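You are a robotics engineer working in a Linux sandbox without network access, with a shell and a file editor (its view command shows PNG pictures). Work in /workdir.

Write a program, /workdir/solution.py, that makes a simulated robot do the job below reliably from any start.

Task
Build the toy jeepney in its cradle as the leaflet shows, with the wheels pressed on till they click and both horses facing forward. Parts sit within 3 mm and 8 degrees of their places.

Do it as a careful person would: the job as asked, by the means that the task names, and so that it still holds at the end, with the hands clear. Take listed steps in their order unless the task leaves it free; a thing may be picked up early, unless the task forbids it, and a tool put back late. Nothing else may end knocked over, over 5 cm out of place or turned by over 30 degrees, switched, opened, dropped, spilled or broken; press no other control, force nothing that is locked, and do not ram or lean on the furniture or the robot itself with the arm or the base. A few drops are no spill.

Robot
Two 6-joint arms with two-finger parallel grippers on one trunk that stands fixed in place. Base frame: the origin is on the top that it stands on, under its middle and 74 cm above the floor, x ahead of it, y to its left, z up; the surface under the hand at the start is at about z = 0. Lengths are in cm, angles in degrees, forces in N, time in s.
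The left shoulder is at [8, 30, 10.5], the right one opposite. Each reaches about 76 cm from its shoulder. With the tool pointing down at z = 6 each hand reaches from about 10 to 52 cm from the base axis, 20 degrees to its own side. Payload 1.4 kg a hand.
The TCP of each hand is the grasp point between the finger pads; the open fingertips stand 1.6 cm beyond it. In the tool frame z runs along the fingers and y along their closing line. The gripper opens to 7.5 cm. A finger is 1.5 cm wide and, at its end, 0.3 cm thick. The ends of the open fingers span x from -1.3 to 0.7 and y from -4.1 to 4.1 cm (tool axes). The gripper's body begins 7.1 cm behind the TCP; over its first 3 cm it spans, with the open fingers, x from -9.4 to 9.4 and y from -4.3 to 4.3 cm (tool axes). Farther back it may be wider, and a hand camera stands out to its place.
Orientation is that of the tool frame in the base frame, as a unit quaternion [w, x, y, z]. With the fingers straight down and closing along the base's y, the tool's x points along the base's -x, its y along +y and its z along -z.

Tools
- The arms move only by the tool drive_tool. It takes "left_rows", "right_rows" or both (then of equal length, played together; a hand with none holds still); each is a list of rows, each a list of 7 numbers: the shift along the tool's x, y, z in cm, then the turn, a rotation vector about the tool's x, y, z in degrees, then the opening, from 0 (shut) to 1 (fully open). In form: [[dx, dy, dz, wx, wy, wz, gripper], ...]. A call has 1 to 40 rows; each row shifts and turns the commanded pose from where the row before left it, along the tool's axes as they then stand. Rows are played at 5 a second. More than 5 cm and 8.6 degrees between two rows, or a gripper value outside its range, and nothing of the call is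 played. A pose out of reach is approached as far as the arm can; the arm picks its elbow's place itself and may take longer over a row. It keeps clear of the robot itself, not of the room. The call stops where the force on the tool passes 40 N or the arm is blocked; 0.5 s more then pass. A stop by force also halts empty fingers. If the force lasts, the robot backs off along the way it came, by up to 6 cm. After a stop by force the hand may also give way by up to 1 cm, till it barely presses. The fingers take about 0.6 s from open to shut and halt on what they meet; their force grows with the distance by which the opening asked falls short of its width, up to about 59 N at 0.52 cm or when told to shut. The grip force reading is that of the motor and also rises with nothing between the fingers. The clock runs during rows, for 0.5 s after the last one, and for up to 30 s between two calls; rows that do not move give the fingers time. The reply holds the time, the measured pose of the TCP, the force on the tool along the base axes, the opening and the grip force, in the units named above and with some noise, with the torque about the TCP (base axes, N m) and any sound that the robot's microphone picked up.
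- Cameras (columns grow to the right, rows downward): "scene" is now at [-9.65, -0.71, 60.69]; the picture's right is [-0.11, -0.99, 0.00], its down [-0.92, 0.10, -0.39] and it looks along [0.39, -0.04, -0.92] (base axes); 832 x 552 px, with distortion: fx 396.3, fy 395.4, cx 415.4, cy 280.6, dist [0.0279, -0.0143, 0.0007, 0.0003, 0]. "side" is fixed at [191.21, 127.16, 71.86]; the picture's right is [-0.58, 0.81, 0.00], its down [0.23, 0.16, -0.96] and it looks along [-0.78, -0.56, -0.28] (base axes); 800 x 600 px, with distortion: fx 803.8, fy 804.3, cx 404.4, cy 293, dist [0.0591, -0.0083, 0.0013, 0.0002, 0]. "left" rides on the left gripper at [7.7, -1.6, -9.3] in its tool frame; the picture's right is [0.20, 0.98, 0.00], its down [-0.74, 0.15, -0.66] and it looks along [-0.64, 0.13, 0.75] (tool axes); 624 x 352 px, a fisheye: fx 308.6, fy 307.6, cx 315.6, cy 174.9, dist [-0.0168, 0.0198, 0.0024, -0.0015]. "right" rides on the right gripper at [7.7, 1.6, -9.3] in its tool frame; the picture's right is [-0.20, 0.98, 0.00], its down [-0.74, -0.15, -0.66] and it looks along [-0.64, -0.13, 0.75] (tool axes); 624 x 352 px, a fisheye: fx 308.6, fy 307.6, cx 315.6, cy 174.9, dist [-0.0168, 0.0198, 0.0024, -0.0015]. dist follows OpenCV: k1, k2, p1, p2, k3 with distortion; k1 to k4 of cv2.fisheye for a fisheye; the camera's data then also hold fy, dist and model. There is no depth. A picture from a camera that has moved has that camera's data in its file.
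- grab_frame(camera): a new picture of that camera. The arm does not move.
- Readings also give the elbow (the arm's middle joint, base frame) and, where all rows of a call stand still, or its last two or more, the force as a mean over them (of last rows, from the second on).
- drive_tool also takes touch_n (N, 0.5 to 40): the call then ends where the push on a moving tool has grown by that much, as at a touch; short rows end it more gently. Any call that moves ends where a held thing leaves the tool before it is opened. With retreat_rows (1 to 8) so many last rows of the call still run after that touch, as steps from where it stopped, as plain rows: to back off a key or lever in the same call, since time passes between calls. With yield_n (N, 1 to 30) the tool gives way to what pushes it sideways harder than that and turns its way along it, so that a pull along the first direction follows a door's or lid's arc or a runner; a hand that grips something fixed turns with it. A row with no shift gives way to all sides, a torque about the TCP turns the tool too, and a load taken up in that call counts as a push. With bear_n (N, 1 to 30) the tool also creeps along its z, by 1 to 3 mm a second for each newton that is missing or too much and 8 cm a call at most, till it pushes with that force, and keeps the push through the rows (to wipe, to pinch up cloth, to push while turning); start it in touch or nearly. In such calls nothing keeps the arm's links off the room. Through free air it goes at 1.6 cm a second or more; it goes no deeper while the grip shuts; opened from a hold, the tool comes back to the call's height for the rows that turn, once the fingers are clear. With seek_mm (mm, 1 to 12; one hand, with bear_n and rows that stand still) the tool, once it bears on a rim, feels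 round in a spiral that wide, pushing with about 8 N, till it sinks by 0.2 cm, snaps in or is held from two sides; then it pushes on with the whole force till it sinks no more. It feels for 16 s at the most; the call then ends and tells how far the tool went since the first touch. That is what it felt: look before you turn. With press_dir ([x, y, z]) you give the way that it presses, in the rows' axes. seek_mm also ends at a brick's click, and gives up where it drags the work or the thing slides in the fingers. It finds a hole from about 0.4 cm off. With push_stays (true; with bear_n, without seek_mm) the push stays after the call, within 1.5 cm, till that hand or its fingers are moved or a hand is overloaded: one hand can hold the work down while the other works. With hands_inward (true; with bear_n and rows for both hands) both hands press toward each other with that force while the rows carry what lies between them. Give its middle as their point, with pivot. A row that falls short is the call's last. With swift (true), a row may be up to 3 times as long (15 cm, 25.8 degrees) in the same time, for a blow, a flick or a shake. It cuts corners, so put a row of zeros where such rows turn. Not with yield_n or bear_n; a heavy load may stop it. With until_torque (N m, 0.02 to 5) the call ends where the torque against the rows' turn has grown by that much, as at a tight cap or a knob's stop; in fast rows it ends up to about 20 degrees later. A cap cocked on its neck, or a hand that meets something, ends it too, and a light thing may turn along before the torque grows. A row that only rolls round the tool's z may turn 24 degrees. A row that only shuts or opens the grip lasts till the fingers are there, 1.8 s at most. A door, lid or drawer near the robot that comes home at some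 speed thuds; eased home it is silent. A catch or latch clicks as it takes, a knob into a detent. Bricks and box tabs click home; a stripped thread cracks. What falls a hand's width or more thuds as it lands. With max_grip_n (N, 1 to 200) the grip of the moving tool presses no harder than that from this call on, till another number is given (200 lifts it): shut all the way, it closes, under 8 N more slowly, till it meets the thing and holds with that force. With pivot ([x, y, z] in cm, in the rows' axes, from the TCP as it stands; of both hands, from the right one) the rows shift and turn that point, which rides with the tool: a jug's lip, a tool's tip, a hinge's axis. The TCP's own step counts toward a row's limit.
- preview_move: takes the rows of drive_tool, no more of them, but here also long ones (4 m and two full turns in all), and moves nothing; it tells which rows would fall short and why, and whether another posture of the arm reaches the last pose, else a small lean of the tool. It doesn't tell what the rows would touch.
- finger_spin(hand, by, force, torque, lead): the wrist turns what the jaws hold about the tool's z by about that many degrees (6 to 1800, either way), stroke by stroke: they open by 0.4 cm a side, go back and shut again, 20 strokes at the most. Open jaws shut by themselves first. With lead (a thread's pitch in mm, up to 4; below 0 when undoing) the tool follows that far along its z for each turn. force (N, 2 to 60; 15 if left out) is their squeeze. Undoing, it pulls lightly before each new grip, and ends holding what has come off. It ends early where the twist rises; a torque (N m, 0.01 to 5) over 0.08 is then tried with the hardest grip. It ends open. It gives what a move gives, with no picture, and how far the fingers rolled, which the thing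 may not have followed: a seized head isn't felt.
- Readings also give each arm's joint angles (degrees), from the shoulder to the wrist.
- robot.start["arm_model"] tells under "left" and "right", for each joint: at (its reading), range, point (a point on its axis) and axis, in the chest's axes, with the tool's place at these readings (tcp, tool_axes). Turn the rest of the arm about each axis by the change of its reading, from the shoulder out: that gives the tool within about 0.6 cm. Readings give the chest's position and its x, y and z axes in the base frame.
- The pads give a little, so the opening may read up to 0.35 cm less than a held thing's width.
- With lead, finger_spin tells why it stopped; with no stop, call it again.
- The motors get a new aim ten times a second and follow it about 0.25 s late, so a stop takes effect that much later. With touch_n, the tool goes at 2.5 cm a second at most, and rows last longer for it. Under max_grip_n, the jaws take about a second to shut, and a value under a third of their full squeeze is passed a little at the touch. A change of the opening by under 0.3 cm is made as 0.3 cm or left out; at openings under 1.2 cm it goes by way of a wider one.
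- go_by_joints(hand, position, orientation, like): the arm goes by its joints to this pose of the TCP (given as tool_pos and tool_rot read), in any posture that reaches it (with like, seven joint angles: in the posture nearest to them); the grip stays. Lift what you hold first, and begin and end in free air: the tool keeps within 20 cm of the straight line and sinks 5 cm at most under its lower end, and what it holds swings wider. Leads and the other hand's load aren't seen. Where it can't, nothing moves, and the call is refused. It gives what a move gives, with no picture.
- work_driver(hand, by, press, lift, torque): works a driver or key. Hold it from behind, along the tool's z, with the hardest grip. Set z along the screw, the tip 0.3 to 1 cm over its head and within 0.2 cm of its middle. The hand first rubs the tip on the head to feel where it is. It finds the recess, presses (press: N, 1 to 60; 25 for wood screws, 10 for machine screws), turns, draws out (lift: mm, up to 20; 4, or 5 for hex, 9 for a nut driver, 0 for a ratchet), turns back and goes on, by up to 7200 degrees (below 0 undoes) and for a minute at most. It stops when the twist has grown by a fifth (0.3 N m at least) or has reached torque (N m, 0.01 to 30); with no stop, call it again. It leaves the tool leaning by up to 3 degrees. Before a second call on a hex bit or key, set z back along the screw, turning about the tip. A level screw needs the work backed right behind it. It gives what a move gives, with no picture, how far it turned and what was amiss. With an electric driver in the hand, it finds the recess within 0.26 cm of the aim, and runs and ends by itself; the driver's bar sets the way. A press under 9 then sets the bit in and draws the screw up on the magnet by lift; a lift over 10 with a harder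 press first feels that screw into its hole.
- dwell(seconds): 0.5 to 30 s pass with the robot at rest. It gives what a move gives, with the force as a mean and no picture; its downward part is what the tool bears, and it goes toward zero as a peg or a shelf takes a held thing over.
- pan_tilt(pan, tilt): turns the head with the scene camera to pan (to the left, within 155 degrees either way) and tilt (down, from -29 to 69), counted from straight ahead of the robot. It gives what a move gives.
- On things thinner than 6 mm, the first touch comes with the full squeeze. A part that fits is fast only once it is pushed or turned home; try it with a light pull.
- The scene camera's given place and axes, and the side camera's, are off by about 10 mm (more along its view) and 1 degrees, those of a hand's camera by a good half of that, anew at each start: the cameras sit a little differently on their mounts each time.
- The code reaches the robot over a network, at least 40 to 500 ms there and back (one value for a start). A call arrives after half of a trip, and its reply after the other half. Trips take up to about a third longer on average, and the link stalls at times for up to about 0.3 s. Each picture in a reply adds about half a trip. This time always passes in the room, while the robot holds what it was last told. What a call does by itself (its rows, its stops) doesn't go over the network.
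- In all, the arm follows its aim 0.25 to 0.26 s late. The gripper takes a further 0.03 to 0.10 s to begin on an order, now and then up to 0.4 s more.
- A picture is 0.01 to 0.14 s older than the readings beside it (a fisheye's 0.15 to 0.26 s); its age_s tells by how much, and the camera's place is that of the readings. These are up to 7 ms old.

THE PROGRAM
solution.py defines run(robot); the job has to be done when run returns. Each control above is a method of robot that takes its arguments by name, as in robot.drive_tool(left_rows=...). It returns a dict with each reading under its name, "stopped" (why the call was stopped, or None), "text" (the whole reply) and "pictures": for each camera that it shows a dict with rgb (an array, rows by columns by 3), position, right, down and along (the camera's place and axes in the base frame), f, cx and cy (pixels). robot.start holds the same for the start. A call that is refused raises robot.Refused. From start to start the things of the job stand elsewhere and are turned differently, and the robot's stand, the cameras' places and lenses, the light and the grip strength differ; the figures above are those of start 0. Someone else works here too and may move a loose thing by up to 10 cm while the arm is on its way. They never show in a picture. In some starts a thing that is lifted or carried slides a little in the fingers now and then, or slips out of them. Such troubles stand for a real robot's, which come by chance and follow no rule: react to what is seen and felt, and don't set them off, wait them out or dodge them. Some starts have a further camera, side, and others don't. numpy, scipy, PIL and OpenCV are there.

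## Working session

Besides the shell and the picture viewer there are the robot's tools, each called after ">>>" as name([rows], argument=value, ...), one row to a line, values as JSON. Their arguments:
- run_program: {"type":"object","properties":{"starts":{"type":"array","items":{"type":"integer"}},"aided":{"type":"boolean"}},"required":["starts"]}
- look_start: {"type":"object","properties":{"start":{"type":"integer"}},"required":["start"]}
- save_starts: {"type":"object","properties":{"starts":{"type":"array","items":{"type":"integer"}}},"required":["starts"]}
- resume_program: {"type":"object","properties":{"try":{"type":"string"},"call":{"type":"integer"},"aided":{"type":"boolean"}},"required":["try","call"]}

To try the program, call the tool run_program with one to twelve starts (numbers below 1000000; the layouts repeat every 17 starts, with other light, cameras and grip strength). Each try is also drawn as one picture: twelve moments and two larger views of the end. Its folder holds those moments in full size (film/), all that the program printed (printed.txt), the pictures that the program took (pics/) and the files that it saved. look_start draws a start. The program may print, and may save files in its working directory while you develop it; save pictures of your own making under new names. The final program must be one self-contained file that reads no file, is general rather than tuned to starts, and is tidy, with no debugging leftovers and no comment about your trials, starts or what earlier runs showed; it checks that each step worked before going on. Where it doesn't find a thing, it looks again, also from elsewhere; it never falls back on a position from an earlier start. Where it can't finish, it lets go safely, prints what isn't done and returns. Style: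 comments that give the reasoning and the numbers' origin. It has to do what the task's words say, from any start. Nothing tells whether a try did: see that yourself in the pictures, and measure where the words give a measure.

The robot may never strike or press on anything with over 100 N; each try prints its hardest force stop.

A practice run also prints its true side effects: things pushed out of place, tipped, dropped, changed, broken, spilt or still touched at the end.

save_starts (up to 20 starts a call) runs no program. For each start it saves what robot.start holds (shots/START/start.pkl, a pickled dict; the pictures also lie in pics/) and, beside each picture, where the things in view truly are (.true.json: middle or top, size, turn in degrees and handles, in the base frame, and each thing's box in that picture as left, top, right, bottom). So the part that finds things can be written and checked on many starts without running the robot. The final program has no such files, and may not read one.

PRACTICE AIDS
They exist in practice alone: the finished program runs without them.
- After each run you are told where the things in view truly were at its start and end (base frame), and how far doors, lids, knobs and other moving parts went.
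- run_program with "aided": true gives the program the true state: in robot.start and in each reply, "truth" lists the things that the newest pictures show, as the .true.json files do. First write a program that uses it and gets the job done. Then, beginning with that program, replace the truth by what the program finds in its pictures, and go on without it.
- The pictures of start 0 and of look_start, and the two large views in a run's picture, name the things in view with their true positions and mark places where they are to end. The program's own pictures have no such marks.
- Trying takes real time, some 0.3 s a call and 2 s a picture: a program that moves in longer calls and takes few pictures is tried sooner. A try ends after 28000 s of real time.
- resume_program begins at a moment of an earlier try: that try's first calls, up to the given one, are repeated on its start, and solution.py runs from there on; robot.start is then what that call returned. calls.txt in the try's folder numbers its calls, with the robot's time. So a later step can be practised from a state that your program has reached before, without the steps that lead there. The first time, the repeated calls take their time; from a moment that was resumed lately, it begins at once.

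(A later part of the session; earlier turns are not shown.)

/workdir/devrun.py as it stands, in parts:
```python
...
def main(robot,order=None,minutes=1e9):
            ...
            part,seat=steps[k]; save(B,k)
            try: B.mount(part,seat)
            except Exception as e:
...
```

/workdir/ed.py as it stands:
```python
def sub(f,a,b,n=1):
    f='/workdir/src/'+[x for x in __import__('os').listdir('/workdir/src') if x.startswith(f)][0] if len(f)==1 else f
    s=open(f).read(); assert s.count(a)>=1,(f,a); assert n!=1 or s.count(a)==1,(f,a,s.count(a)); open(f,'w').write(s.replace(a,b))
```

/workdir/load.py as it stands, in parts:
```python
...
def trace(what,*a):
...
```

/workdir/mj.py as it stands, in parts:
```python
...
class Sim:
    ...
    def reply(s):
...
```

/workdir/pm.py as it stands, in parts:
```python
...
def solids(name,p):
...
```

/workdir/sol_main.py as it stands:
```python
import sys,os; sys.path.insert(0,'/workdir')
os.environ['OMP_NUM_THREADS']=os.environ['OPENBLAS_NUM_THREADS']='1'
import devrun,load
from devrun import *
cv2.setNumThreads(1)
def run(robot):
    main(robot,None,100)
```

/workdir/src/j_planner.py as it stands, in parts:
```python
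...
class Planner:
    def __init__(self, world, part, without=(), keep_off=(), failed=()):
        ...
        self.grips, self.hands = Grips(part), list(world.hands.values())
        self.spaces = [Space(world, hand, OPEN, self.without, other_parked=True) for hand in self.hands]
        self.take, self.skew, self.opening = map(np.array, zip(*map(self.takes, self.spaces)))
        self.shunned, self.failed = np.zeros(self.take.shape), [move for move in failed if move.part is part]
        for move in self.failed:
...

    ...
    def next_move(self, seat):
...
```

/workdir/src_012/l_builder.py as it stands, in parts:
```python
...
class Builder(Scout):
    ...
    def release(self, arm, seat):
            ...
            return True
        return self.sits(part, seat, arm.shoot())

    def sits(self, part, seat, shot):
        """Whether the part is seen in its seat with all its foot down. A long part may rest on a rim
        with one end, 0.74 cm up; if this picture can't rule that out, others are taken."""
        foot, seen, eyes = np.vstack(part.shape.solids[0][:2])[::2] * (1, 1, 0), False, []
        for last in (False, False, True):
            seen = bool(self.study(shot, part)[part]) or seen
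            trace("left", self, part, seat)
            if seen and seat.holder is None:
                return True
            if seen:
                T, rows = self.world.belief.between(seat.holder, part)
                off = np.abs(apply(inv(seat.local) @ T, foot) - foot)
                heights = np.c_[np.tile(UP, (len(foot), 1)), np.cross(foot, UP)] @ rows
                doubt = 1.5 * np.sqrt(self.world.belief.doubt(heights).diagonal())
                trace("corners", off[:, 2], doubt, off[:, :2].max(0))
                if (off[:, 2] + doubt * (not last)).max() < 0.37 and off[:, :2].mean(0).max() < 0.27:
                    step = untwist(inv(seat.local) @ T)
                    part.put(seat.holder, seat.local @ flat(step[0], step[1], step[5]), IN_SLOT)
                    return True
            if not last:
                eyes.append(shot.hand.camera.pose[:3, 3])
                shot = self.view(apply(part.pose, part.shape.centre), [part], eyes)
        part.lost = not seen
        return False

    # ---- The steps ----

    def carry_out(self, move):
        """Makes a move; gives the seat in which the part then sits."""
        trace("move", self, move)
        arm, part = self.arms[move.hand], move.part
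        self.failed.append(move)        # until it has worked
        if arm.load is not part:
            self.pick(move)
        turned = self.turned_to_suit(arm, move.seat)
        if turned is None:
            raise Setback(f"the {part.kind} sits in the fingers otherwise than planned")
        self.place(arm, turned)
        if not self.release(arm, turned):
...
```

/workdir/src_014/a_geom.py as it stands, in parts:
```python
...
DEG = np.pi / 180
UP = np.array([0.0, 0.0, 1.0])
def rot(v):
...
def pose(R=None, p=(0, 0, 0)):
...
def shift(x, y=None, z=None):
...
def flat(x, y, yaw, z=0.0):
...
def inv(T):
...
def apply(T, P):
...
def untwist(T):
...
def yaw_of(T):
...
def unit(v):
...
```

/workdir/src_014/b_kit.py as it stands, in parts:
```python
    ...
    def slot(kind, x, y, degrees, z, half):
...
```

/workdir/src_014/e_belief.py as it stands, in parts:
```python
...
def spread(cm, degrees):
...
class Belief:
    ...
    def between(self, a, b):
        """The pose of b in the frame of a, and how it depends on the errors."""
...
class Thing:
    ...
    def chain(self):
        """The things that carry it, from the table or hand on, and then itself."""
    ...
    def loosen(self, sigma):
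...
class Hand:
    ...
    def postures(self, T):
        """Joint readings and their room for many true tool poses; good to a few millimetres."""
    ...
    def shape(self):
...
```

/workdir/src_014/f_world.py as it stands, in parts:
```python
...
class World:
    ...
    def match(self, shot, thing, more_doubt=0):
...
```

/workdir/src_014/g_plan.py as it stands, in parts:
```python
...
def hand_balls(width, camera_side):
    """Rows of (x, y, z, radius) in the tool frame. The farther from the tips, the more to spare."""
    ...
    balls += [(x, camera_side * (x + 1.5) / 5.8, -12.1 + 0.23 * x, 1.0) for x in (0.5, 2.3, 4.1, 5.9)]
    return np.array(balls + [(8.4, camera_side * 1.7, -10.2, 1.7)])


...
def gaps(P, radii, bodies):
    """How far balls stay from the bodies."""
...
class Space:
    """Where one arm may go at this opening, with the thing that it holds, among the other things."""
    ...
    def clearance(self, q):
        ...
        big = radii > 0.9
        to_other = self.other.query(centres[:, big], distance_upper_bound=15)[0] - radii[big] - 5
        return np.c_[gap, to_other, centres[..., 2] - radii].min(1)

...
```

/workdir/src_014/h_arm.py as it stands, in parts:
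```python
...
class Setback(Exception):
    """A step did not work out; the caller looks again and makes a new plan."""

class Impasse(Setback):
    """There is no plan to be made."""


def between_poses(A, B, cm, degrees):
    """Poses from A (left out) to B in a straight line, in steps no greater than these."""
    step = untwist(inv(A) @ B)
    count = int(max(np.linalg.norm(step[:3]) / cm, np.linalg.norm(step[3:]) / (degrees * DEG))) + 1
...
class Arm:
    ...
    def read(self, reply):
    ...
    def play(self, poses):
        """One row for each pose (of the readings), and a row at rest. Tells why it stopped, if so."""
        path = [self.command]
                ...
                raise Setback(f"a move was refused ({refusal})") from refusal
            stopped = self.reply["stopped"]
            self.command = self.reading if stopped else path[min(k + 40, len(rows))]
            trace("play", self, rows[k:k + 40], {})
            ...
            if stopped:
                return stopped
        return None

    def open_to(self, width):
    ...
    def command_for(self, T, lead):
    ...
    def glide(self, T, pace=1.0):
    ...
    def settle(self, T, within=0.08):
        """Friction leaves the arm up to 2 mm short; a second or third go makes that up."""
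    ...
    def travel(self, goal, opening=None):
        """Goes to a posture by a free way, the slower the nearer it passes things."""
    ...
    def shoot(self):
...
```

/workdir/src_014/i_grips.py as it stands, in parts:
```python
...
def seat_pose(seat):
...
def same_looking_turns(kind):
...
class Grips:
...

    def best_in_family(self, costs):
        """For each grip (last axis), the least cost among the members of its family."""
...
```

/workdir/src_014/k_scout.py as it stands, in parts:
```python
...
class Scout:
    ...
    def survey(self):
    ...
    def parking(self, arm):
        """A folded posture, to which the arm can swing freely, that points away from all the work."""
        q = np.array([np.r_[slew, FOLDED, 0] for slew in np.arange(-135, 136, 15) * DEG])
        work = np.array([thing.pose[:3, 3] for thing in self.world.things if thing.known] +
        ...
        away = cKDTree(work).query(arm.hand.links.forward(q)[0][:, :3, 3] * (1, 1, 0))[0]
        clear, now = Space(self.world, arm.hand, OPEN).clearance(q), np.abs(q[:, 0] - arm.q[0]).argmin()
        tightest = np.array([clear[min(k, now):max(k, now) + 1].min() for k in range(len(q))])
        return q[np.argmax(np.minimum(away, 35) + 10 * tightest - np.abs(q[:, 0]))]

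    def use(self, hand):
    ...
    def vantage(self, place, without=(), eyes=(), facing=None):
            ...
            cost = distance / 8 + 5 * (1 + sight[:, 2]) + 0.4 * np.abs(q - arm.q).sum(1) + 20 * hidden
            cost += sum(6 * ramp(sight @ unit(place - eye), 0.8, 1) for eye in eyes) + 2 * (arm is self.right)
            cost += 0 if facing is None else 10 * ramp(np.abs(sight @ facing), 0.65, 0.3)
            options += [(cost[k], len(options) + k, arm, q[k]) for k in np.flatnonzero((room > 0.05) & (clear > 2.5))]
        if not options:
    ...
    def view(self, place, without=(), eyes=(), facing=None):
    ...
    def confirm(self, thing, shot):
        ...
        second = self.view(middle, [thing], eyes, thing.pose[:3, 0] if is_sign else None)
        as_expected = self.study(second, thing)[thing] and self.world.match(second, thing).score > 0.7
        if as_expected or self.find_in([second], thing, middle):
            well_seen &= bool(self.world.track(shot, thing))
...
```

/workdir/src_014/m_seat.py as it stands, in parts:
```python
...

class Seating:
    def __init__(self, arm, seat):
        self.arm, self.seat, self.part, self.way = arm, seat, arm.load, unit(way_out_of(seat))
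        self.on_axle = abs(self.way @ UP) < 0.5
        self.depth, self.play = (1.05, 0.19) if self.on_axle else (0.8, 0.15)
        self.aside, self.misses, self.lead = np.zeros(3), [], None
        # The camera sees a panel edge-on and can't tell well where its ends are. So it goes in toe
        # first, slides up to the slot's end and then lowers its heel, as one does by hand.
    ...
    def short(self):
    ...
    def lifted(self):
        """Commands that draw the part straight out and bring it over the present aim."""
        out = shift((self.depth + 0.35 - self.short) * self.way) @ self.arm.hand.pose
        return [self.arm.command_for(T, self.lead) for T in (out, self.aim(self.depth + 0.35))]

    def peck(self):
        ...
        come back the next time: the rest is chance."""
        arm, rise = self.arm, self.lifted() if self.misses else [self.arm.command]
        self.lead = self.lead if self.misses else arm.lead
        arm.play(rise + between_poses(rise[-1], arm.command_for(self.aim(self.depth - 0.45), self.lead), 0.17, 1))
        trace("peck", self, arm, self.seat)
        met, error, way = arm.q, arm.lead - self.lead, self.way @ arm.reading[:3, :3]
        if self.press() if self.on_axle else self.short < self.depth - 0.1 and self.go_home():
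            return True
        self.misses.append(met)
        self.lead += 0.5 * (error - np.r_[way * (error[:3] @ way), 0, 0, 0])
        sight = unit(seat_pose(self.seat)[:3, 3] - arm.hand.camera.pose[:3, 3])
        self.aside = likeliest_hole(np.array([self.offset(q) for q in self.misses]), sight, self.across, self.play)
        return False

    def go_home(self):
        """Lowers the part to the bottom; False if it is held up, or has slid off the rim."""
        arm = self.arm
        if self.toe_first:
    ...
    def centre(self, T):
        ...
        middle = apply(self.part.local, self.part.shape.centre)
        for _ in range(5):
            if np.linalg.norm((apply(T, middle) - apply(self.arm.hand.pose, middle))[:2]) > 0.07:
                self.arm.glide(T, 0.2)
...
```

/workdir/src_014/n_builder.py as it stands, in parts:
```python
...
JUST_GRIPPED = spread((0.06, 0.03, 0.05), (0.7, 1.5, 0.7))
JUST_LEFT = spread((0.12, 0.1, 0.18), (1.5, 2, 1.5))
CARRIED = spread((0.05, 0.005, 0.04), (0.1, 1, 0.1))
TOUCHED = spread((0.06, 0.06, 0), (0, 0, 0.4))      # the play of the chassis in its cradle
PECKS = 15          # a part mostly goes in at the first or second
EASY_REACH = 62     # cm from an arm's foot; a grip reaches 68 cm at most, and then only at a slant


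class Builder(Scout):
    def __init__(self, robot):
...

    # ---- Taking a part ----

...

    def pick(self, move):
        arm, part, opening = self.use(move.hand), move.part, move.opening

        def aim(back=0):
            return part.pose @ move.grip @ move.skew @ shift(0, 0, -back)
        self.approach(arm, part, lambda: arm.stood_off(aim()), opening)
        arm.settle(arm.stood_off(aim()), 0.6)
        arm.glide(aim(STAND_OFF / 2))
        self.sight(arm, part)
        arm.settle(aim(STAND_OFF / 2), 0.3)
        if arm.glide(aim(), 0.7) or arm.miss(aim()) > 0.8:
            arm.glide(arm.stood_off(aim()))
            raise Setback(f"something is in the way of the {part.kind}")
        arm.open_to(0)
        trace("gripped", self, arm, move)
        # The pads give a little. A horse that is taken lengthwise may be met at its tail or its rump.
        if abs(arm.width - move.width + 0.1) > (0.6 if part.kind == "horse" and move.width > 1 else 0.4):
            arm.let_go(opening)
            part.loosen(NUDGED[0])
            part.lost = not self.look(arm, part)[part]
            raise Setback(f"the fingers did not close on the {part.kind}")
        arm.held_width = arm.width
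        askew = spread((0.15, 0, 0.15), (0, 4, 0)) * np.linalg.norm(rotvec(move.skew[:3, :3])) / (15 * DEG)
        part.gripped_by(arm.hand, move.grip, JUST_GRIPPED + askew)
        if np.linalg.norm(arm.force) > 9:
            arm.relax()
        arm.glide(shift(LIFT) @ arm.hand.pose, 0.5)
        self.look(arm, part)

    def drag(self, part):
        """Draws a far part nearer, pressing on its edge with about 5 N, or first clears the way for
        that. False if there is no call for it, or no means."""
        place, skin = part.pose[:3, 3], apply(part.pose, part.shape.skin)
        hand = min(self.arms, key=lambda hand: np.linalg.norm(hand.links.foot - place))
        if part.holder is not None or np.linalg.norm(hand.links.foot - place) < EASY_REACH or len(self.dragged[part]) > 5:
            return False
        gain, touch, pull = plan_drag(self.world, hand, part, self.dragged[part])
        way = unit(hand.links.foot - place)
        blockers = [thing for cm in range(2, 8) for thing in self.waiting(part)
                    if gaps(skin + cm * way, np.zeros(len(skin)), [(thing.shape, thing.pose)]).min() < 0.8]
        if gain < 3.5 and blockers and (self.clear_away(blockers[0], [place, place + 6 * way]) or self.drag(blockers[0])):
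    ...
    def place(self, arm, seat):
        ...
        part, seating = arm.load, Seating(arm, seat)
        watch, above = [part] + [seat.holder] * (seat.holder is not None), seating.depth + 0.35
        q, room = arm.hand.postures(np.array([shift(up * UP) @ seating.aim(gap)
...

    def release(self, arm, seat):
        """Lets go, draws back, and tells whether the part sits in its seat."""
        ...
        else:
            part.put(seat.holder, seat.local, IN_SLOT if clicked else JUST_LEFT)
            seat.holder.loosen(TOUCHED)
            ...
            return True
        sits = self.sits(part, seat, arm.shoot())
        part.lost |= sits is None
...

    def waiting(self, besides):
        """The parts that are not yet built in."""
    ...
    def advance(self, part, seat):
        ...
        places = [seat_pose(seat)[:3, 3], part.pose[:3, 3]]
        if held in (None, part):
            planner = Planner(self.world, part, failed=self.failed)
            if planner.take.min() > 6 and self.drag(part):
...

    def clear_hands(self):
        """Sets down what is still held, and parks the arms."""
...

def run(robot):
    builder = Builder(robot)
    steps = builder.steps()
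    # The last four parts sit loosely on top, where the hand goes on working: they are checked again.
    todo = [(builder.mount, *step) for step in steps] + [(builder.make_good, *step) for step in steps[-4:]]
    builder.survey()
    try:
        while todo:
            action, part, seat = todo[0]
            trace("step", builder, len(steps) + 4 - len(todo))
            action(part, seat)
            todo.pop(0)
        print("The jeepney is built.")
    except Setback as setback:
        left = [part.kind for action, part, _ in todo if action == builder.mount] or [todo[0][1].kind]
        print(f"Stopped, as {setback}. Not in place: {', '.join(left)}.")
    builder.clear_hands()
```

```bash
cd /workdir; cat > e2.py <<'EOF'
from ed import sub
# arm: a row that falls short ends the call
sub('h','''            stopped = self.reply["stopped"]
''','''            stopped = self.reply["stopped"] or "out of reach" in self.reply["text"]
''')
sub('h','''        """One row for each pose (of the readings), and a row at rest. Tells why it stopped, if so."""''',
'''        """One row for each pose (of the readings), and a row at rest. True if it was cut short."""''')
sub('h','''                return stopped
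        return None
''','''                return True
        return False
''')
sub('h','''class Impasse(Setback):
    """There is no plan to be made."""
''','''class Impasse(Setback):
    """There is no plan to be made."""


class Misfit(Setback):
    """A part does not go into its seat."""
''')
# room
sub('g','''    return np.array(balls + [(8.4, camera_side * 1.7, -10.2, 1.7)])''','''    return np.array(balls + [(8.4, camera_side * 1.7, -10.2, 1.7), (8.9, camera_side * 1.8, -11.2, 1.9)])''')
sub('g','''- radii[big] - 5
''','''- radii[big] - 7
''')
sub('k','''        """A folded posture, to which the arm can swing freely, that points away from all the work."""''',
'''        """A folded posture, to which the arm can swing freely, that points away from all the work.
        If there is room, the upper arm stands upright, lest its elbow be in the other arm's way."""''')
sub('k','''        clear, now = Space(self.world, arm.hand, OPEN).clearance(q), np.abs(q[:, 0] - arm.q[0]).argmin()
''','''        space = Space(self.world, arm.hand, OPEN)
        clear, now = space.clearance(q), np.abs(q[:, 0] - arm.q[0]).argmin()
''')
sub('k','''        return q[np.argmax(np.minimum(away, 35) + 10 * tightest - np.abs(q[:, 0]))]
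''','''        folded = q[np.argmax(np.minimum(away, 35) + 10 * tightest - np.abs(q[:, 0]))]
        upright = folded + np.array([0, 22, -14, 0, 0, 0]) * DEG
        return upright if space.clearance(upright)[0] > 3.5 else folded
''')
sub('k','''for eye in eyes) + 2 * (arm is self.right)
''','''for eye in eyes)
            cost += 2 * (arm is self.right) + 10 * (arm.load is not None)
''')
sub('k','''        as_expected = self.study(second, thing)[thing] and self.world.match(second, thing).score > 0.7
''','''        enough = 0.45 if thing in self.boards.values() else 0.7     # a board's edges are faint
        as_expected = self.study(second, thing)[thing] and self.world.match(second, thing).score > enough
''')
# riders
sub('j','''        self.spaces = [Space(world, hand, OPEN, self.without, other_parked=True) for hand in self.hands]
''','''        self.spaces = [Space(world, hand, OPEN, self.without, other_parked=True) for hand in self.hands]
        self.grips.keep_clear_of([thing for thing in world.things if thing.known and thing.holder is part])
''')
sub('i','''    def best_in_family(self, costs):''','''    def keep_clear_of(self, riders):
        """Makes those grips dear at which the hand would touch what stands on the part."""
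        for rider, k in itertools.product(riders, range(len(self.pose))):
            balls = hand_balls(round(min(self.width[k] + SPARE_TO_TAKE, OPEN), 1), 0)
            self.cost[k] += 20 * (gaps(apply(self.pose[k], balls[:, :3]), balls[:, 3], [(rider.shape, rider.local)]).min() < 0.3)

    def best_in_family(self, costs):''')
# seating
sub('m','''class Seating:
    def __init__(self, arm, seat):''','''# How high the rim or the pegs stand over a seat, if not the 0.72 cm of most slots.
SEAT_DEPTH = {"roof": 0.55, "sign": 0.6, "bench": 0.82, "bonnet": 0.82}


class Seating:
    def __init__(self, arm, seat):''')
sub('m','''        self.depth, self.play = (1.05, 0.19) if self.on_axle else (0.8, 0.15)
''','''        self.depth, self.play = (1.05, 0.19) if self.on_axle else (SEAT_DEPTH.get(self.part.kind, 0.72), 0.15)
        self.above = max(self.depth + 0.35, 1.1)
''')
sub('m','''        out = shift((self.depth + 0.35 - self.short) * self.way) @ self.arm.hand.pose
        return [self.arm.command_for(T, self.lead) for T in (out, self.aim(self.depth + 0.35))]
''','''        out = shift((self.above - self.short) * self.way) @ self.arm.hand.pose
        return [self.arm.command_for(T, self.lead) for T in (out, self.aim(self.above))]

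    def hover(self):
        """Brings the part to rest over the present aim, and notes the arm's lead in free air."""
        self.arm.settle(self.aim(self.above - 0.05), 0.11)
        self.lead = self.arm.lead
        trace("hover", self, self.arm, self.seat)
''')
sub('m','''        arm, rise = self.arm, self.lifted() if self.misses else [self.arm.command]
        self.lead = self.lead if self.misses else arm.lead
''','''        arm, rise = self.arm, self.lifted() if self.short < self.above - 0.2 else [self.arm.command_for(self.aim(self.above), self.lead)]
''')
sub('m','''        if self.press() if self.on_axle else self.short < self.depth - 0.1 and self.go_home():
            return True
''','''        seems_in = not self.on_axle and self.short < self.depth - 0.1
        if self.press() if self.on_axle else seems_in and self.go_home():
            return True
''')
sub('m','''self.across, self.play)
        return False
''','''self.across, self.play)
        if seems_in:        # where the tool was held up, the robot may have taken back its command
            arm.play(self.lifted())
            self.hover()
        return False
''')
sub('m','''        for _ in range(5):
            if np.linalg.norm(''','''        for _ in range(5 if self.part.kind == "roof" else 2):
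            if np.linalg.norm(''')
EOF
python e2.py; sed -n '/def peck/,/def go_home/p' src/m_seat.py
```

```text
    def peck(self):
        """One try; True if the part has gone home. Half of the arm's error at the rim is taken to
        come back the next time: the rest is chance."""
        arm, rise = self.arm, self.lifted() if self.short < self.above - 0.2 else [self.arm.command_for(self.aim(self.above), self.lead)]
        arm.play(rise + between_poses(rise[-1], arm.command_for(self.aim(self.depth - 0.45), self.lead), 0.17, 1))
        trace("peck", self, arm, self.seat)
        met, error, way = arm.q, arm.lead - self.lead, self.way @ arm.reading[:3, :3]
        seems_in = not self.on_axle and self.short < self.depth - 0.1
        if self.press() if self.on_axle else seems_in and self.go_home():
            return True
        self.misses.append(met)
        self.lead += 0.5 * (error - np.r_[way * (error[:3] @ way), 0, 0, 0])
        sight = unit(seat_pose(self.seat)[:3, 3] - arm.hand.camera.pose[:3, 3])
        self.aside = likeliest_hole(np.array([self.offset(q) for q in self.misses]), sight, self.across, self.play)
        if seems_in:        # where the tool was held up, the robot may have taken back its command
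            arm.play(self.lifted())
            self.hover()
        return False

    def go_home(self):
```

```bash
cd /workdir; cat > e3.py <<'EOF'
from ed import sub
sub('m','''        arm, rise = self.arm, self.lifted() if self.short < self.above - 0.2 else [self.arm.command_for(self.aim(self.above), self.lead)]
''','''        arm, rise, self.hovers = self.arm, [self.arm.command] if self.hovers else self.lifted(), False
''')
sub('m','''        self.lead = self.arm.lead
''','''        self.lead, self.hovers = self.arm.lead, True
''')
sub('m','''        self.aside, self.misses, self.lead = np.zeros(3), [], None
''','''        self.aside, self.misses, self.lead, self.hovers = np.zeros(3), [], None, False
''')
s=open('src/n_builder.py').read()
def cut(a,b,new):
    global s
    i=s.index(a); j=s.index(b,i) if b else len(s); s=s[:i]+new+s[j:]
cut('JUST_LEFT =','CARRIED =','')
cut('class Builder(Scout):','    # ---- Taking a part ----','''def foot_of(part):
    """Half the length and width of a part's underside."""
    return np.abs(part.shape.solids[0][0][:, :2]).max(0)


def as_left(part):
    """The doubt about a part that has been let go of: it may lean, or rest on a rim with one end."""
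    return spread((0.15, 0.15, 0.22), (*np.minimum(0.25 / foot_of(part)[::-1] / DEG, 3.5), 1.5))


class Builder(Scout):
    def __init__(self, robot):
        super().__init__(robot)
        self.seats, self.built = dict(self.steps()), set()
        self.failed, self.dragged, self.drawn, self.nudged = [], collections.defaultdict(list), set(), False

''')
s=s.replace('''    def pick(self, move):
        arm, part, opening = self.use(move.hand), move.part, move.opening
''','''    def grip(self, move):
        arm, part, opening = self.use(move.hand), move.part, move.opening
''')
cut('''        arm.glide(shift(LIFT) @ arm.hand.pose, 0.5)''','    def drag(self, part):','''
    def pick(self, move):
        arm, part, holder = self.arms[move.hand], move.part, move.part.holder
        self.grip(move)
        if part.kind == "panel" and holder in set(self.boards.values()) - self.drawn:
            self.draw_board(arm, holder)
        arm.glide(shift(LIFT) @ arm.hand.pose, 0.5)
        self.look(arm, part)

    def draw_board(self, arm, board):
        """The horse at a board's far end may be gripped only askew, or not at all. Then the board is
        slid a little towards the arm, by its panel, which still stands in its long slot."""
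        world, start, middle = self.world, board.local, board.pose[:3, 3]
        horse = next((thing for thing in world.things if thing.known and thing.holder is board and thing.kind == "horse"), None)
        space, way = Space(world, arm.hand, arm.width, [arm.load, board]), unit((arm.hand.links.foot - middle) * (1, 1, 0))

        def slide(share, veer, yaw):
            return shift(middle + share * BOARD_SLIDE * rot(veer * DEG * UP) @ way) @ flat(0, 0, share * yaw * DEG) @ shift(-middle)

        def is_free(*how):
            path = np.array([slide(share, *how) for share in (0.4, 0.7, 1)])
            q, room = arm.hand.postures(np.array([*path, shift(LIFT) @ path[-1]]) @ arm.hand.pose)
            skin = np.vstack([apply(T @ start, board.shape.skin) for T in path])
            return room.min() > 2 * DEG and space.clearance(q).min() > 0.3 and gaps(skin, np.zeros(len(skin)), space.bodies).min() > 0.8

        def cost_of_horse(T):
            board.local = T @ start
            cost, board.local = Planner(world, horse, [arm.load]).take.min(), start
            return min(cost, 20)
        self.drawn.add(board)
        as_it_is = cost_of_horse(np.eye(4)) if horse else 0
        options = [(cost_of_horse(slide(1, *how)), how) for how in itertools.product((0, -35, 35), (0, -10, 10))
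                   if as_it_is > 2 and is_free(*how)]
        trace("board", as_it_is, np.array([(cost, *how) for cost, how in sorted(options)[:3]]))
        if options and min(options)[0] < as_it_is - 0.5:
            before = arm.hand.pose
            arm.glide(slide(1, *min(options)[1]) @ before, 0.4)
            moved_by = arm.hand.pose @ inv(before)
            board.local = flat(*apply(moved_by, middle)[:2], yaw_of(moved_by)) @ shift(-middle * (1, 1, 0)) @ start
            board.loosen(spread((0.25, 0.25, 0), (0, 0, 1.5)))

''')
s=s.replace('''EASY_REACH =''','''BOARD_SLIDE = 3.5   # cm; well within the 5 cm that count as out of place
EASY_REACH =''')
cut('''        watch, above = [part]''','''    def release(''','''        watch = [part] + [seat.holder] * (seat.holder is not None)
        q, room = arm.hand.postures(np.array([shift(up * UP) @ seating.aim(gap)
                                              for gap, up in ((seating.above + 0.7, 0.8), (1.5, 3), (1.5, 0))]))
        arm.travel(q[np.argmax(np.minimum(Space(self.world, arm.hand, arm.width).clearance(q), 0.4) - (room < 0))])
        part.loosen(CARRIED)
        self.look(arm, *watch)
        arm.glide(seating.aim(seating.above), 0.6)
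        if seat.holder is None:
            seating.lower(-0.8)     # till it meets the table, whose height is known less well than a seat's
            return
        for _ in range(PECKS // 3):
            self.look(arm, *watch)
            seating.hover()
            if any(seating.peck() for _ in range(3)):
                return
            arm.play(seating.lifted())
            part.loosen(CARRIED)
            seat.holder.loosen(TOUCHED)
        raise Misfit(f"the {part.kind} does not go into its place")

''')
s=s.replace('IN_SLOT if clicked else JUST_LEFT)','IN_SLOT if clicked else as_left(part))')
cut('''        sits = self.sits(part, seat, arm.shoot())''','''    def waiting(self, besides):''','''        return self.sits(part, seat, arm.shoot())

    def sits(self, part, seat, shot):
        """Whether the part stands in its seat. If this picture leaves a doubt, more are taken, of its
        broad side. The roof's place along the body shows only from there."""
        eyes, seen = [], False
        for k in range(3):
            seen |= bool(self.study(shot, part)[part])
            trace("left", self, part, seat)
            if seen and (seat.holder is None or ((k or part is not self.roof) and self.gauge(part, seat, 1.5 * (k < 2)))):
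                return True
            if k < 2:
                eyes.append(shot.hand.camera.pose[:3, 3])
                shot = self.view(apply(part.pose, part.shape.centre), [part], eyes, part.pose[:3, foot_of(part).argmin()])
        part.lost = not seen
        return False

    def gauge(self, part, seat, sigmas):
        """Whether the part is upright with all its foot down, by so many sigmas; a corner on a rim
        would be 0.74 cm up. Slots keep most parts within the tolerance. Nothing does so for the roof,
        and it carries the sign, so it has to be nearer."""
        T, rows = self.world.belief.between(seat.holder, part)
        home = max(seat.local @ same_looking_turns(part.kind), key=lambda X: np.sum(X[:3, :3] * T[:3, :3]))
        step, aside = untwist(inv(home) @ T), (apply(inv(home) @ T, part.shape.centre) - part.shape.centre)[:2]
        corners = [(*foot_of(part) * signs, 0) for signs in itertools.product(SIDES, SIDES)]
        gauges = np.vstack([np.c_[np.tile(UP, (4, 1)), np.cross(corners, UP)] / 0.37, np.eye(6)[3:] / (7 * DEG)])
        doubt = np.sqrt(self.world.belief.doubt(gauges @ rows).diagonal())
        off_place = np.linalg.norm(aside / (0.14, 0.19)) if part is self.roof else np.abs(aside).max() / 0.27
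        trace("corners", gauges @ step, "|", doubt, "|", aside)
        if max(off_place, *np.abs(gauges @ step) + sigmas * doubt) > 1:
            return False
        part.put(seat.holder, home @ flat(step[0], step[1], step[5]), IN_SLOT)
        return True

    # ---- The steps ----

    def carry_out(self, move):
        """Makes a move; gives the seat in which the part then sits."""
        trace("move", self, move)
        arm, part, seat = self.arms[move.hand], move.part, move.seat
        self.failed.append(move)        # until it has worked
        # The panels lean freely, so the roof can slip aside with them. They would fall over if it
        # were lifted off; so the first try is to draw it back as it lies.
        self.nudged = not self.nudged and part is self.roof and part.holder is seat.holder is self.chassis and \\
            np.abs(untwist(inv(seat.local) @ part.local)[2:] / spread(0.2, (3, 1.2, 5))[2:]).max() < 1
        if self.nudged:
            self.grip(move)
            self.look(arm, part, seat.holder)
            seating = Seating(arm, seat)
            seating.centre(seating.aim(seating.short + 0.05))
        else:
            if arm.load is not part:
                self.pick(move)
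            seat = self.turned_to_suit(arm, seat)
            if seat is None:
                raise Setback(f"the {part.kind} sits in the fingers otherwise than planned")
            self.place(arm, seat)
        if not self.release(arm, seat):
            raise Setback(f"the {part.kind} does not sit right")
        self.failed.pop()
        return move.seat

''')
cut('''        if held in (None, part):
            planner''','''    def clear_hands(self):''','''        covers = [thing for thing in (self.sign, self.roof) if part.kind in ("panel", "windscreen")
                  and self.chassis in thing.chain[:-1]]
        if held in (None, part) and not covers:
            planner = Planner(self.world, part, failed=self.failed)
            if planner.take.min() > 6 and self.drag(part):
                return False
            move = planner.next_move(seat)
            if np.isfinite(move.cost):
                return self.carry_out(move) is seat
        other = held or next(iter(covers), None) or self.in_the_way(part, seat)
        self.built.discard(other)
        if not (other and (self.clear_away(other, places) or self.drag(other))):
            part.lost = held is None
            raise Impasse(f"there is no way to bring the {part.kind} to its place")
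        return False

    def mount(self, part):
        """Gives up after many tries, or when no plan is found thrice, with a fresh look in between."""
        reason, impasses = "it took too many moves", 0
        if part is self.roof and part.holder is not self.chassis:
            self.make_good(self.neighbours(part))       # while they can still be got at
        for _ in range(18):
            try:
                if self.advance(part, self.seats[part]):
                    self.built.add(part)
                    return
            except Setback as setback:
                reason = str(setback)
                trace("SETBACK", reason)
                impasses += isinstance(setback, Impasse)
                if impasses == 3:
                    break
                if isinstance(setback, Misfit):
                    self.make_good(self.neighbours(part))
        raise Setback(reason)

    def neighbours(self, part):
        """The parts built in next to this one's seat. Wheels can't shift once they have clicked."""
        skin = apply(seat_pose(self.seats[part]), part.shape.skin)
        return [other for other, seat in self.seats.items() if other in self.built and other.kind != "wheel"
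                and gaps(skin, np.zeros(len(skin)), [(other.shape, seat_pose(seat))]).min() < 0.7]

    def still_sits(self, part):
        seat = self.seats[part]
        if part in self.built and part.known:
            part.loosen(as_left(part))
            for _ in range(3):
                with contextlib.suppress(Setback):
                    return self.sits(part, seat, self.view(apply(part.pose, part.shape.centre), [part]))
        return False

    def make_good(self, parts):
        """Looks at these parts again, and sets right what later steps have disturbed, until all pass."""
        for _ in range(8):
            for part in self.built.intersection(parts):     # lest they mislead as landmarks
                part.loosen(as_left(part))
            wrong = next((part for part in parts if not self.still_sits(part)), None)
            if wrong is None:
                return
            trace("WRONG", wrong.kind)
            self.built.discard(wrong)
            self.mount(wrong)
        raise Setback("the parts keep getting disturbed")

''')
cut('def run(robot):',None,'''def run(robot):
    builder = Builder(robot)
    parts = list(builder.seats)
    builder.survey()
    try:
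        for part in parts:
            trace("step", builder, parts.index(part))
            builder.mount(part)
        # All but wheels and benches stand loosely where the hand has gone on working. The roof is
        # checked first: if it is set right, the walls under it mostly are too.
        trace("step", builder, 14)
        builder.make_good(sorted(parts[6:], key=lambda part: part is not builder.roof))
        print("The jeepney is built.")
    except Setback as setback:
        left = ", ".join(part.kind for part in parts if part not in builder.built)
        print(f"Stopped, as {setback}. Not in place: {left or 'none, but the last check was not finished'}.")
    builder.clear_hands()
''')
open('src/n_builder.py','w').write(s)
EOF
python e3.py; sed -n 1,60p src/a_geom.py | grep -n "def \|^import\|^from"; sed -n '/^def box/,/^class Shape/p' src/a_geom.py; cat fake.py
```

```text
1:import collections
2:import contextlib
3:import functools
4:import itertools
6:import cv2
7:import numpy as np
8:from scipy.ndimage import minimum_filter
9:from scipy.sparse.csgraph import dijkstra
10:from scipy.spatial import cKDTree
11:from scipy.spatial.distance import cdist
12:from scipy.spatial.transform import Rotation
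21:def rot(v):
25:def rotvec(R):
29:def pose(R=None, p=(0, 0, 0)):
37:def shift(x, y=None, z=None):
41:def flat(x, y, yaw, z=0.0):
45:def inv(T):
49:def apply(T, P):
53:def twist(d):
58:def untwist(T):
def box(x0, x1, y0, y1, z0, z1, colour):
    return prism([(x0, y0), (x1, y0), (x1, y1), (x0, y1)], 2, z0, z1, colour)


def rod(centre, radius, axis, lo, hi, colour, far=None, sides=12):
    a = (np.arange(sides) + 0.5) * 2 * np.pi / sides
    ring = np.c_[np.cos(a), np.sin(a)] / np.sqrt(np.cos(np.pi / sides))
    return prism(centre + radius * ring, axis, lo, hi, colour,
                 centre + (far or radius) * ring, smooth=True)


def mirroring(floor, outside, top=CHROME):
    """The colours of a chrome box's faces: upright ones show the floor that lies before them."""
    return [floor, floor, outside, floor, top, top]


def socket(x, y, half_x, half_y, wall, z0, z1, floor, top=CHROME, flush=0):
    """Four walls round an opening. The one towards y = `flush` stands at the floor's very edge."""
    X, Y = half_x + wall, half_y + wall
    return [box(x - X, x + X, y + s * half_y, y + s * Y, z0, z1, mirroring(floor, top if s == flush else floor, top))
            for s in (-1, 1)] + \
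           [box(x + s * half_x, x + s * X, y - half_y, y + half_y, z0, z1, mirroring(floor, floor, top)) for s in (-1, 1)]


def moved(solids, T):
    return [(apply(T, a), apply(T, b), *rest) for a, b, *rest in solids]


class Shape:
# rendering fake robot, for logic bugs only
from devrun import *
import devrun
RGB={TABLE:(182,200,184),BLACK:(30,30,32),CHROME:(170,172,176),WOOD:(200,160,105),RED:(190,40,40),YELLOW:(225,190,50),BLUE:(45,75,170),GREEN:(40,130,70),ANY:(120,120,120),FINGER:(40,40,42),PAPER:(225,215,195),LIGHT:(200,200,200),CREAM:(225,190,50)}
RGB=np.array([RGB[k] for k in range(13)],float)
BACK={v:k for k,v in NAMES.items()}
class Sim:
    class Refused(Exception): pass
    def __init__(s,k,seed=0,slip=0,move=0):
        s.start=pickle.load(open(f'/workdir/shots/{k}/start.pkl','rb')); s.W=W=true_world(k); s.rng=g=np.random.default_rng(seed+100*k); s.slip,s.move=slip,move
        s.cmd={h:quaternion_pose(s.start,h) for h in W.hands}; s.read=dict(s.cmd); s.t=0; s.events=[]; s.F={h:np.zeros(3) for h in W.hands}; s.snapped=set(); s.heard=''
        for h,H in W.hands.items():
            H.errors[:18]=g.normal(size=18)*np.sqrt(np.diag(W.belief.cov)[H.slot][:18])*.7; H.q=H.links.inverse(s.cmd[h])[0][0]; H.width=7.5
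            H.camera.local=H.camera.local@twist(g.normal(size=6)*spread(.3,.4))
        x,y=np.meshgrid(np.arange(624.),np.arange(352.)); s.px=np.stack([x,y],-1).reshape(-1,2); s.rays={h:H.lens.rays(s.px) for h,H in W.hands.items()}
        by=lambda k:[t for t in W.things if t.kind==k]; C=by('chassis')[0]; s.C=C; s.seats=[]
        for sd in SIDES:
            s.seats+=[('wheel',C,flat(x,sd*5.05,(1-sd)*np.pi/2,3),np.array([0,sd,0])) for x in AXLES_X]+[('bench',C,shift(5.7,sd*1.95,DECK),UP),('panel',C,shift(4.2,sd*3.54,DECK),UP),('horse',by('bonnet')[0],shift(-1.79,sd*1.6,3.31),UP)]
            b=by('left board' if sd>0 else 'right board')[0]; s.seats+=[(k,b,T,UP) for k,T,_ in board_slots(sd)]
        s.seats+=[('windscreen',C,shift(-4.41,0,DECK),UP),('bonnet',C,shift(-8.76,0,DECK),UP),('roof',C,shift(3.3,0,10.41),UP),('sign',by('roof')[0],shift(-7.08,0,1.16),UP)]
    def ev(s,*a): m=' '.join(map(str,a)); s.events.append(f'{s.t:.0f}:'+m); log('   SIM',m)
    def held(s,H): return next((t for t in s.W.things if t.holder is H),None)
    def near_seat(s,p,P):
        for k,h,L,way in s.seats:
            if k!=p.kind: continue
            S=h.pose@L; w=h.pose[:3,:3]@way; d=(P-S)[:3,3]; gap=d@w; lat=np.linalg.norm(d-gap*w)
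            if k=='panel' and lat<1: lat=abs(d@S[:3,1]); gap-=7.4*abs(P[2,0])*(abs(P[2,0])<.2)
            if lat<.8 and -1.5<gap<(1.05 if way[2]==0 else .8): return h,L,w,gap,lat
    def drop(s,p,why):
        P=p.pose; m=apply(P,p.shape.centre); p.holder=None; g=s.rng
        for r in range(200):
            RS=[(0,0,0)]+TUMBLED.get(p.kind,[]); turn=RS[g.integers(len(RS))]; T=flat(*(m[:2]+g.normal(size=2)*(1+r/10)),g.uniform(0,7))@resting(p.kind,turn); sk=apply(T,p.shape.skin)
            if gaps(sk,np.zeros(len(sk)),s.W.bodies([p])).min()>.2: break
        p.local=T; s.ev(why,p.kind,turn)
    def row(s,h,r):
        H=s.W.hands[h]; s.cmd[h]=T=s.cmd[h]@twist(np.r_[r[:3],np.array(r[3:6])*DEG]); p=s.held(H); s.F[h]=np.zeros(3)
        if np.abs(r[:6]).max()>1e-4: s.lag=twist(s.rng.normal(size=6)*spread(.03,.1))
        T=T@s.lag; (q,),(room,)=H.links.inverse(T)
        if room<-.1 and s.t>getattr(s,'lim',-9)+8: s.lim=s.t; s.ev('LIMIT',f'{room:.2f}')
        if p:
            if getattr(p,'touch',None):
                T0,w,axle,fl=p.touch; push=-(apply(T,PAD)-apply(T0,PAD))@w
                if push>0:
                    s.F[h]=w*push*(4 if axle else 25)
                    if axle and fl==.1 and push*4>14 and p not in s.snapped: s.snapped.add(p); s.heard='heard: snap'; T0=shift(-.1*w)@T0; p.touch=(T0,w,axle,0)
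                    T=T0; (q,),_=H.links.inverse(T)
                else: p.touch=None
            ns=None if getattr(p,'touch',None) else s.near_seat(p,H.pose_at(q)@p.local)
            if ns:
                hh,L,w,gap,lat=ns; axle=abs(w[2])<.5; floor=(1.0 if axle else .75) if lat>(.25 if axle else .2) and not getattr(p,'inside',0) else (.1 if axle and p not in s.snapped else 0)
                p.inside=floor<.5
                if gap<floor:
                    push=(floor-gap); T=shift(push*w)@T; s.F[h]=w*push*(4 if axle else 25); (q,),_=H.links.inverse(T); p.touch=(T,w,axle,floor)
            elif not getattr(p,'touch',None): p.inside=0
        elif H.width<.3:
            tips=np.array([(x,y,1.6) for x in(-.68,.54) for y in(-.29,.29)]); X=H.pose_at(q)
            for t in s.W.things:
                if t.kind in FACES and t.holder is None:
                    tp=apply(X,tips); tp=tp[tp[:,2].argmin()]; d=t.shape.cast(apply(inv(t.pose),tp+10*UP),-t.pose[2:3,:3])[0][0]
                    if getattr(t,'under',None) is not None and tp[2]<t.under[2]: t.local=shift((tp-t.under)*(1,1,0))@t.local; t.under[:2]=tp[:2]
                    elif d<10: t.under=tp+(10-d)*UP
                    else: t.under=None
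                    if t.under is not None: T=shift((t.under[2]-tp[2])*UP)@T; (q,),_=H.links.inverse(T)
        H.q=q; s.read[h]=T; want=r[6]*7.5
        if p:
            if want>H.width+.1:
                P=p.pose; ns=s.near_seat(p,P)
                if ns and (ns[4]<.3 or p in s.snapped):
                    hh,L=ns[:2]; E=inv(hh.pose@L)@P; p.holder=hh; p.local=L if p.kind=='wheel' and E[1,1]>0 else L@flat(0,0,np.pi*(E[0,0]<0 if p.kind!='wheel' else 1))
                elif apply(P,p.shape.a)[:,2].min()<.4:
                    k=np.abs(P[2,:3]).argmax(); n=P[:3,k]*np.sign(P[2,k]); Rm=rot(np.cross(n,UP))@P[:3,:3]; p.holder=None; p.local=pose(Rm,(*P[:2,3],-(p.shape.a@Rm[2]).min()))
                else: s.drop(p,'LET FALL')
                H.width=want
            elif s.slip and s.rng.random()<s.slip and not getattr(p,'inside',0): s.drop(p,'slip'); H.width=0
        else:
            if want<H.width-.3:
                X=H.pose
                for t in s.W.things:
                    if t.kind in FACES and t.holder not in s.W.hands.values():
                        L=inv(t.pose)@X; d=[min(t.shape.cast(apply(L,PAD+o+(0,sd*H.width/2,0)),-sd*L[None,:3,1])[0][0] for o in np.array([(0,0,0),(.4,0,.4),(-.4,0,.4),(0,0,-.8),(-1,0,-.8)])) for sd in SIDES]
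                        if max(d)<H.width and H.width-sum(d)>want:
                            want=H.width-sum(d); Lc=shift(0,(d[1]-d[0])/2,0)@inv(L)
                            if t.kind!='wheel':
                                k=np.abs(Lc[1,:3]).argmax(); n=Lc[:3,k]*np.sign(Lc[1,k]); a=np.cross(n,[0,1,0]); a=unit(a)*np.arcsin(np.linalg.norm(a)); Lc=shift(PAD)@pose(rot(a))@shift(-PAD)@Lc; want=min((f[1] for f in FACES[t.kind]+EDGES.get(t.kind,[])),key=lambda w:abs(w-want))
                            t.holder=H; t.local=Lc; t.inside=1; t.touch=None; break
            H.width=want
        p=s.held(H); c,rad=arm_balls(H,q[None],H.width); near=[t for t in s.W.things if t is not p]
        if np.abs(r[:6]).max()>1e-3:
            if p: c=np.concatenate([c,apply(p.pose,p.shape.skin)[None]],1); rad=np.r_[rad,np.full(len(p.shape.skin),-.25)]
            for t in near:
                g=gaps(c[0],rad,[(t.shape,t.pose)]).min()
                if g<-.2 and s.t>getattr(t,'hit',-9)+8: t.hit=s.t; s.ev('HIT',t.kind,f'{g:.1f}')
        if s.move and s.rng.random()<s.move:
            c=[t for t in s.W.things if t.holder is None and t.kind in FACES and np.linalg.norm(t.pose[:3,3]-H.pose[:3,3])>20]
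            if c:
                t=c[s.rng.integers(len(c))]; T=shift(*s.rng.uniform(-7,7,2),0)@t.local@flat(0,0,s.rng.normal()*.3*(t.local[2,2]>.9)); sk=apply(T,t.shape.skin)
                if gaps(sk,np.zeros(len(sk)),s.W.bodies([t])).min()>1 and np.linalg.norm(T[:3,3]-H.links.foot)<55: t.local=T; s.ev('moved',t.kind)
    lag=np.eye(4)
    def truth(s): return [dict(name=BACK.get(t.kind,'parts board'),centre=[*(apply(t.pose,t.shape.centre) if t.kind!='chassis' else [*t.pose[:2,3],3.8])],yaw=yaw_of(t.pose)/DEG) for t in s.W.things]
    def drive_tool(s,**a):
        s.heard=''
        for h in s.cmd:
            for r in a.get(h+'_rows',[]):
                assert np.linalg.norm(r[:3])<=5 and np.linalg.norm(r[3:6])<=8.6; s.row(h,r); s.t+=.2
        s.t+=.7; o={'stopped':None,'clock':s.t,'text':s.heard}
        for h,T in s.read.items(): o.update({h+'_tool_pos':T[:3,3],h+'_tool_rot':np.roll(Rotation.from_matrix(T[:3,:3]).as_quat(),1),h+'_width':round(s.W.hands[h].width,2),h+'_ft_force':s.F[h]})
        return o
    def grab_frame(s,camera):
        H=s.W.hands[camera]; rays=s.rays[camera]; sc=s.W.scene(H); out=[]; Rm=H.camera.pose[:3,:3]
        for part in np.array_split(rays,8):
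            d,who,col,n=cast(sc,part); sh=np.where(who<0,1,.68+.32*np.abs(n@Rm.T@unit(np.array([.35,.2,.9])))); out.append(RGB[col]*sh[:,None])
        im=cv2.GaussianBlur(np.vstack(out).reshape(352,624,3),(0,0),.8)+s.rng.normal(size=(352,624,3))*2; s.t+=.5
        return {'text':'taken','truth':s.truth(),'pictures':{camera:dict(s.start['pictures'][camera],rgb=im.clip(0,255).astype(np.uint8))}}
    def report(s):
        bad=[k for k,h,L,w in s.seats if not h.kind.endswith('board') and not any(t.holder is h and t.kind==k and np.abs(t.local-L)[:3,3].max()<.1 and (k in LOOK_ALIKE_TURNED and k!='panel' and k!='windscreen' or np.abs(t.local-L).max()<.1) for t in s.W.things)]
        return 'OK' if not bad else 'MISSING '+','.join(bad)
if __name__=='__main__':
    o=dict(a.split('=') for a in sys.argv[1:] if '=' in a)
    for k in [int(a) for a in sys.argv[1:] if '=' not in a]:
        d=f'/tmp/fk/{k}'; os.system(f'rm -rf {d}; mkdir -p {d}'); os.chdir(d); S=Sim(k%17,k//17,float(o.get('slip',0)),float(o.get('move',0))); t0=time.time()
        try: main(S,eval(o.get('steps','None')))
        except Exception: traceback.print_exc()
        import resource
        print(k,S.report(),f'{time.time()-t0:.0f}s robot {S.t:.0f}s rss {resource.getrusage(0).ru_maxrss//1024}MB',' | '.join(S.events)[:600],flush=True)
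```

```bash
cd /workdir; export OMP_NUM_THREADS=1 OPENBLAS_NUM_THREADS=1; python - <<'EOF'
from ed import sub
sub('fake.py',"                            t.holder=H; t.local=Lc;","                            t.board=(t.holder,t.local) if t.kind=='panel' and t.holder is not None and t.holder.kind.endswith('board') else None\n                            t.holder=H; t.local=Lc;")
sub('fake.py',"        H.q=q; s.read[h]=T; want=r[6]*7.5\n","""        H.q=q; s.read[h]=T; want=r[6]*7.5
        if p and getattr(p,'board',None):
            b,L=p.board; X=p.pose@inv(L)
            if p.pose[2,3]>1.2: p.board=None
            elif np.linalg.norm((X-b.local)[:2,3])>.3: b.local=flat(*X[:2,3],yaw_of(X))
""")
sub('devrun.py',"try: B.mount(part,seat)","try: B.mount(part)")
EOF
cp sol_main.py /tmp/x; (timeout 560 python fake.py 3 2>&1 | cut -c1-700 | tail -20) & (timeout 560 python fake.py 8 2>&1 | cut -c1-700 | tail -20); wait; for k in 3 8; do grep -E "board [0-9]+\.[0-9]+ [0-9-]|WRONG|SETBACK|MOVE horse|Error" /tmp/fk/$k/log.txt | grep -v look | cut -c1-150; done
```

```text
The jeepney is built.
8 OK 210s robot 497s rss 278MB 
Stopped, as there is no way to bring the horse to its place. Not in place: horse.
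3 MISSING horse 268s robot 611s rss 294MB 226:HIT bench -0.9 | 291:HIT bench -1.1
 167  254.6   2.2m    SETBACK the fingers did not close on the bench
 300  441.0   3.5m    board 5.02 3.29 -35.00 10.00
 382  574.7   4.2m MOVE horse left cost 1.4 grip -0.45 0.00 2.76 | 0.0 160.0 0.0 skew 0 0 0 to bonnet
 399  598.2   4.4m    SETBACK there is no way to bring the horse to its place
 401  604.8   4.4m    SETBACK there is no way to bring the horse to its place
 403  606.4   4.5m    SETBACK there is no way to bring the horse to its place
 213  295.3   2.2m    board 4.37 2.09 0.00 0.00 3.01 0.00 10.00 3.10 -35.00 10.00
 272  380.1   2.8m MOVE horse left cost 0.8 grip -0.30 0.00 2.82 | 0.0 170.0 0.0 skew 0 0 0 to bonnet
 290  406.9   3.0m MOVE horse left cost 10.8 grip -0.80 0.00 2.45 | 0.0 130.0 0.0 skew 5 0 -6 to bonnet
```

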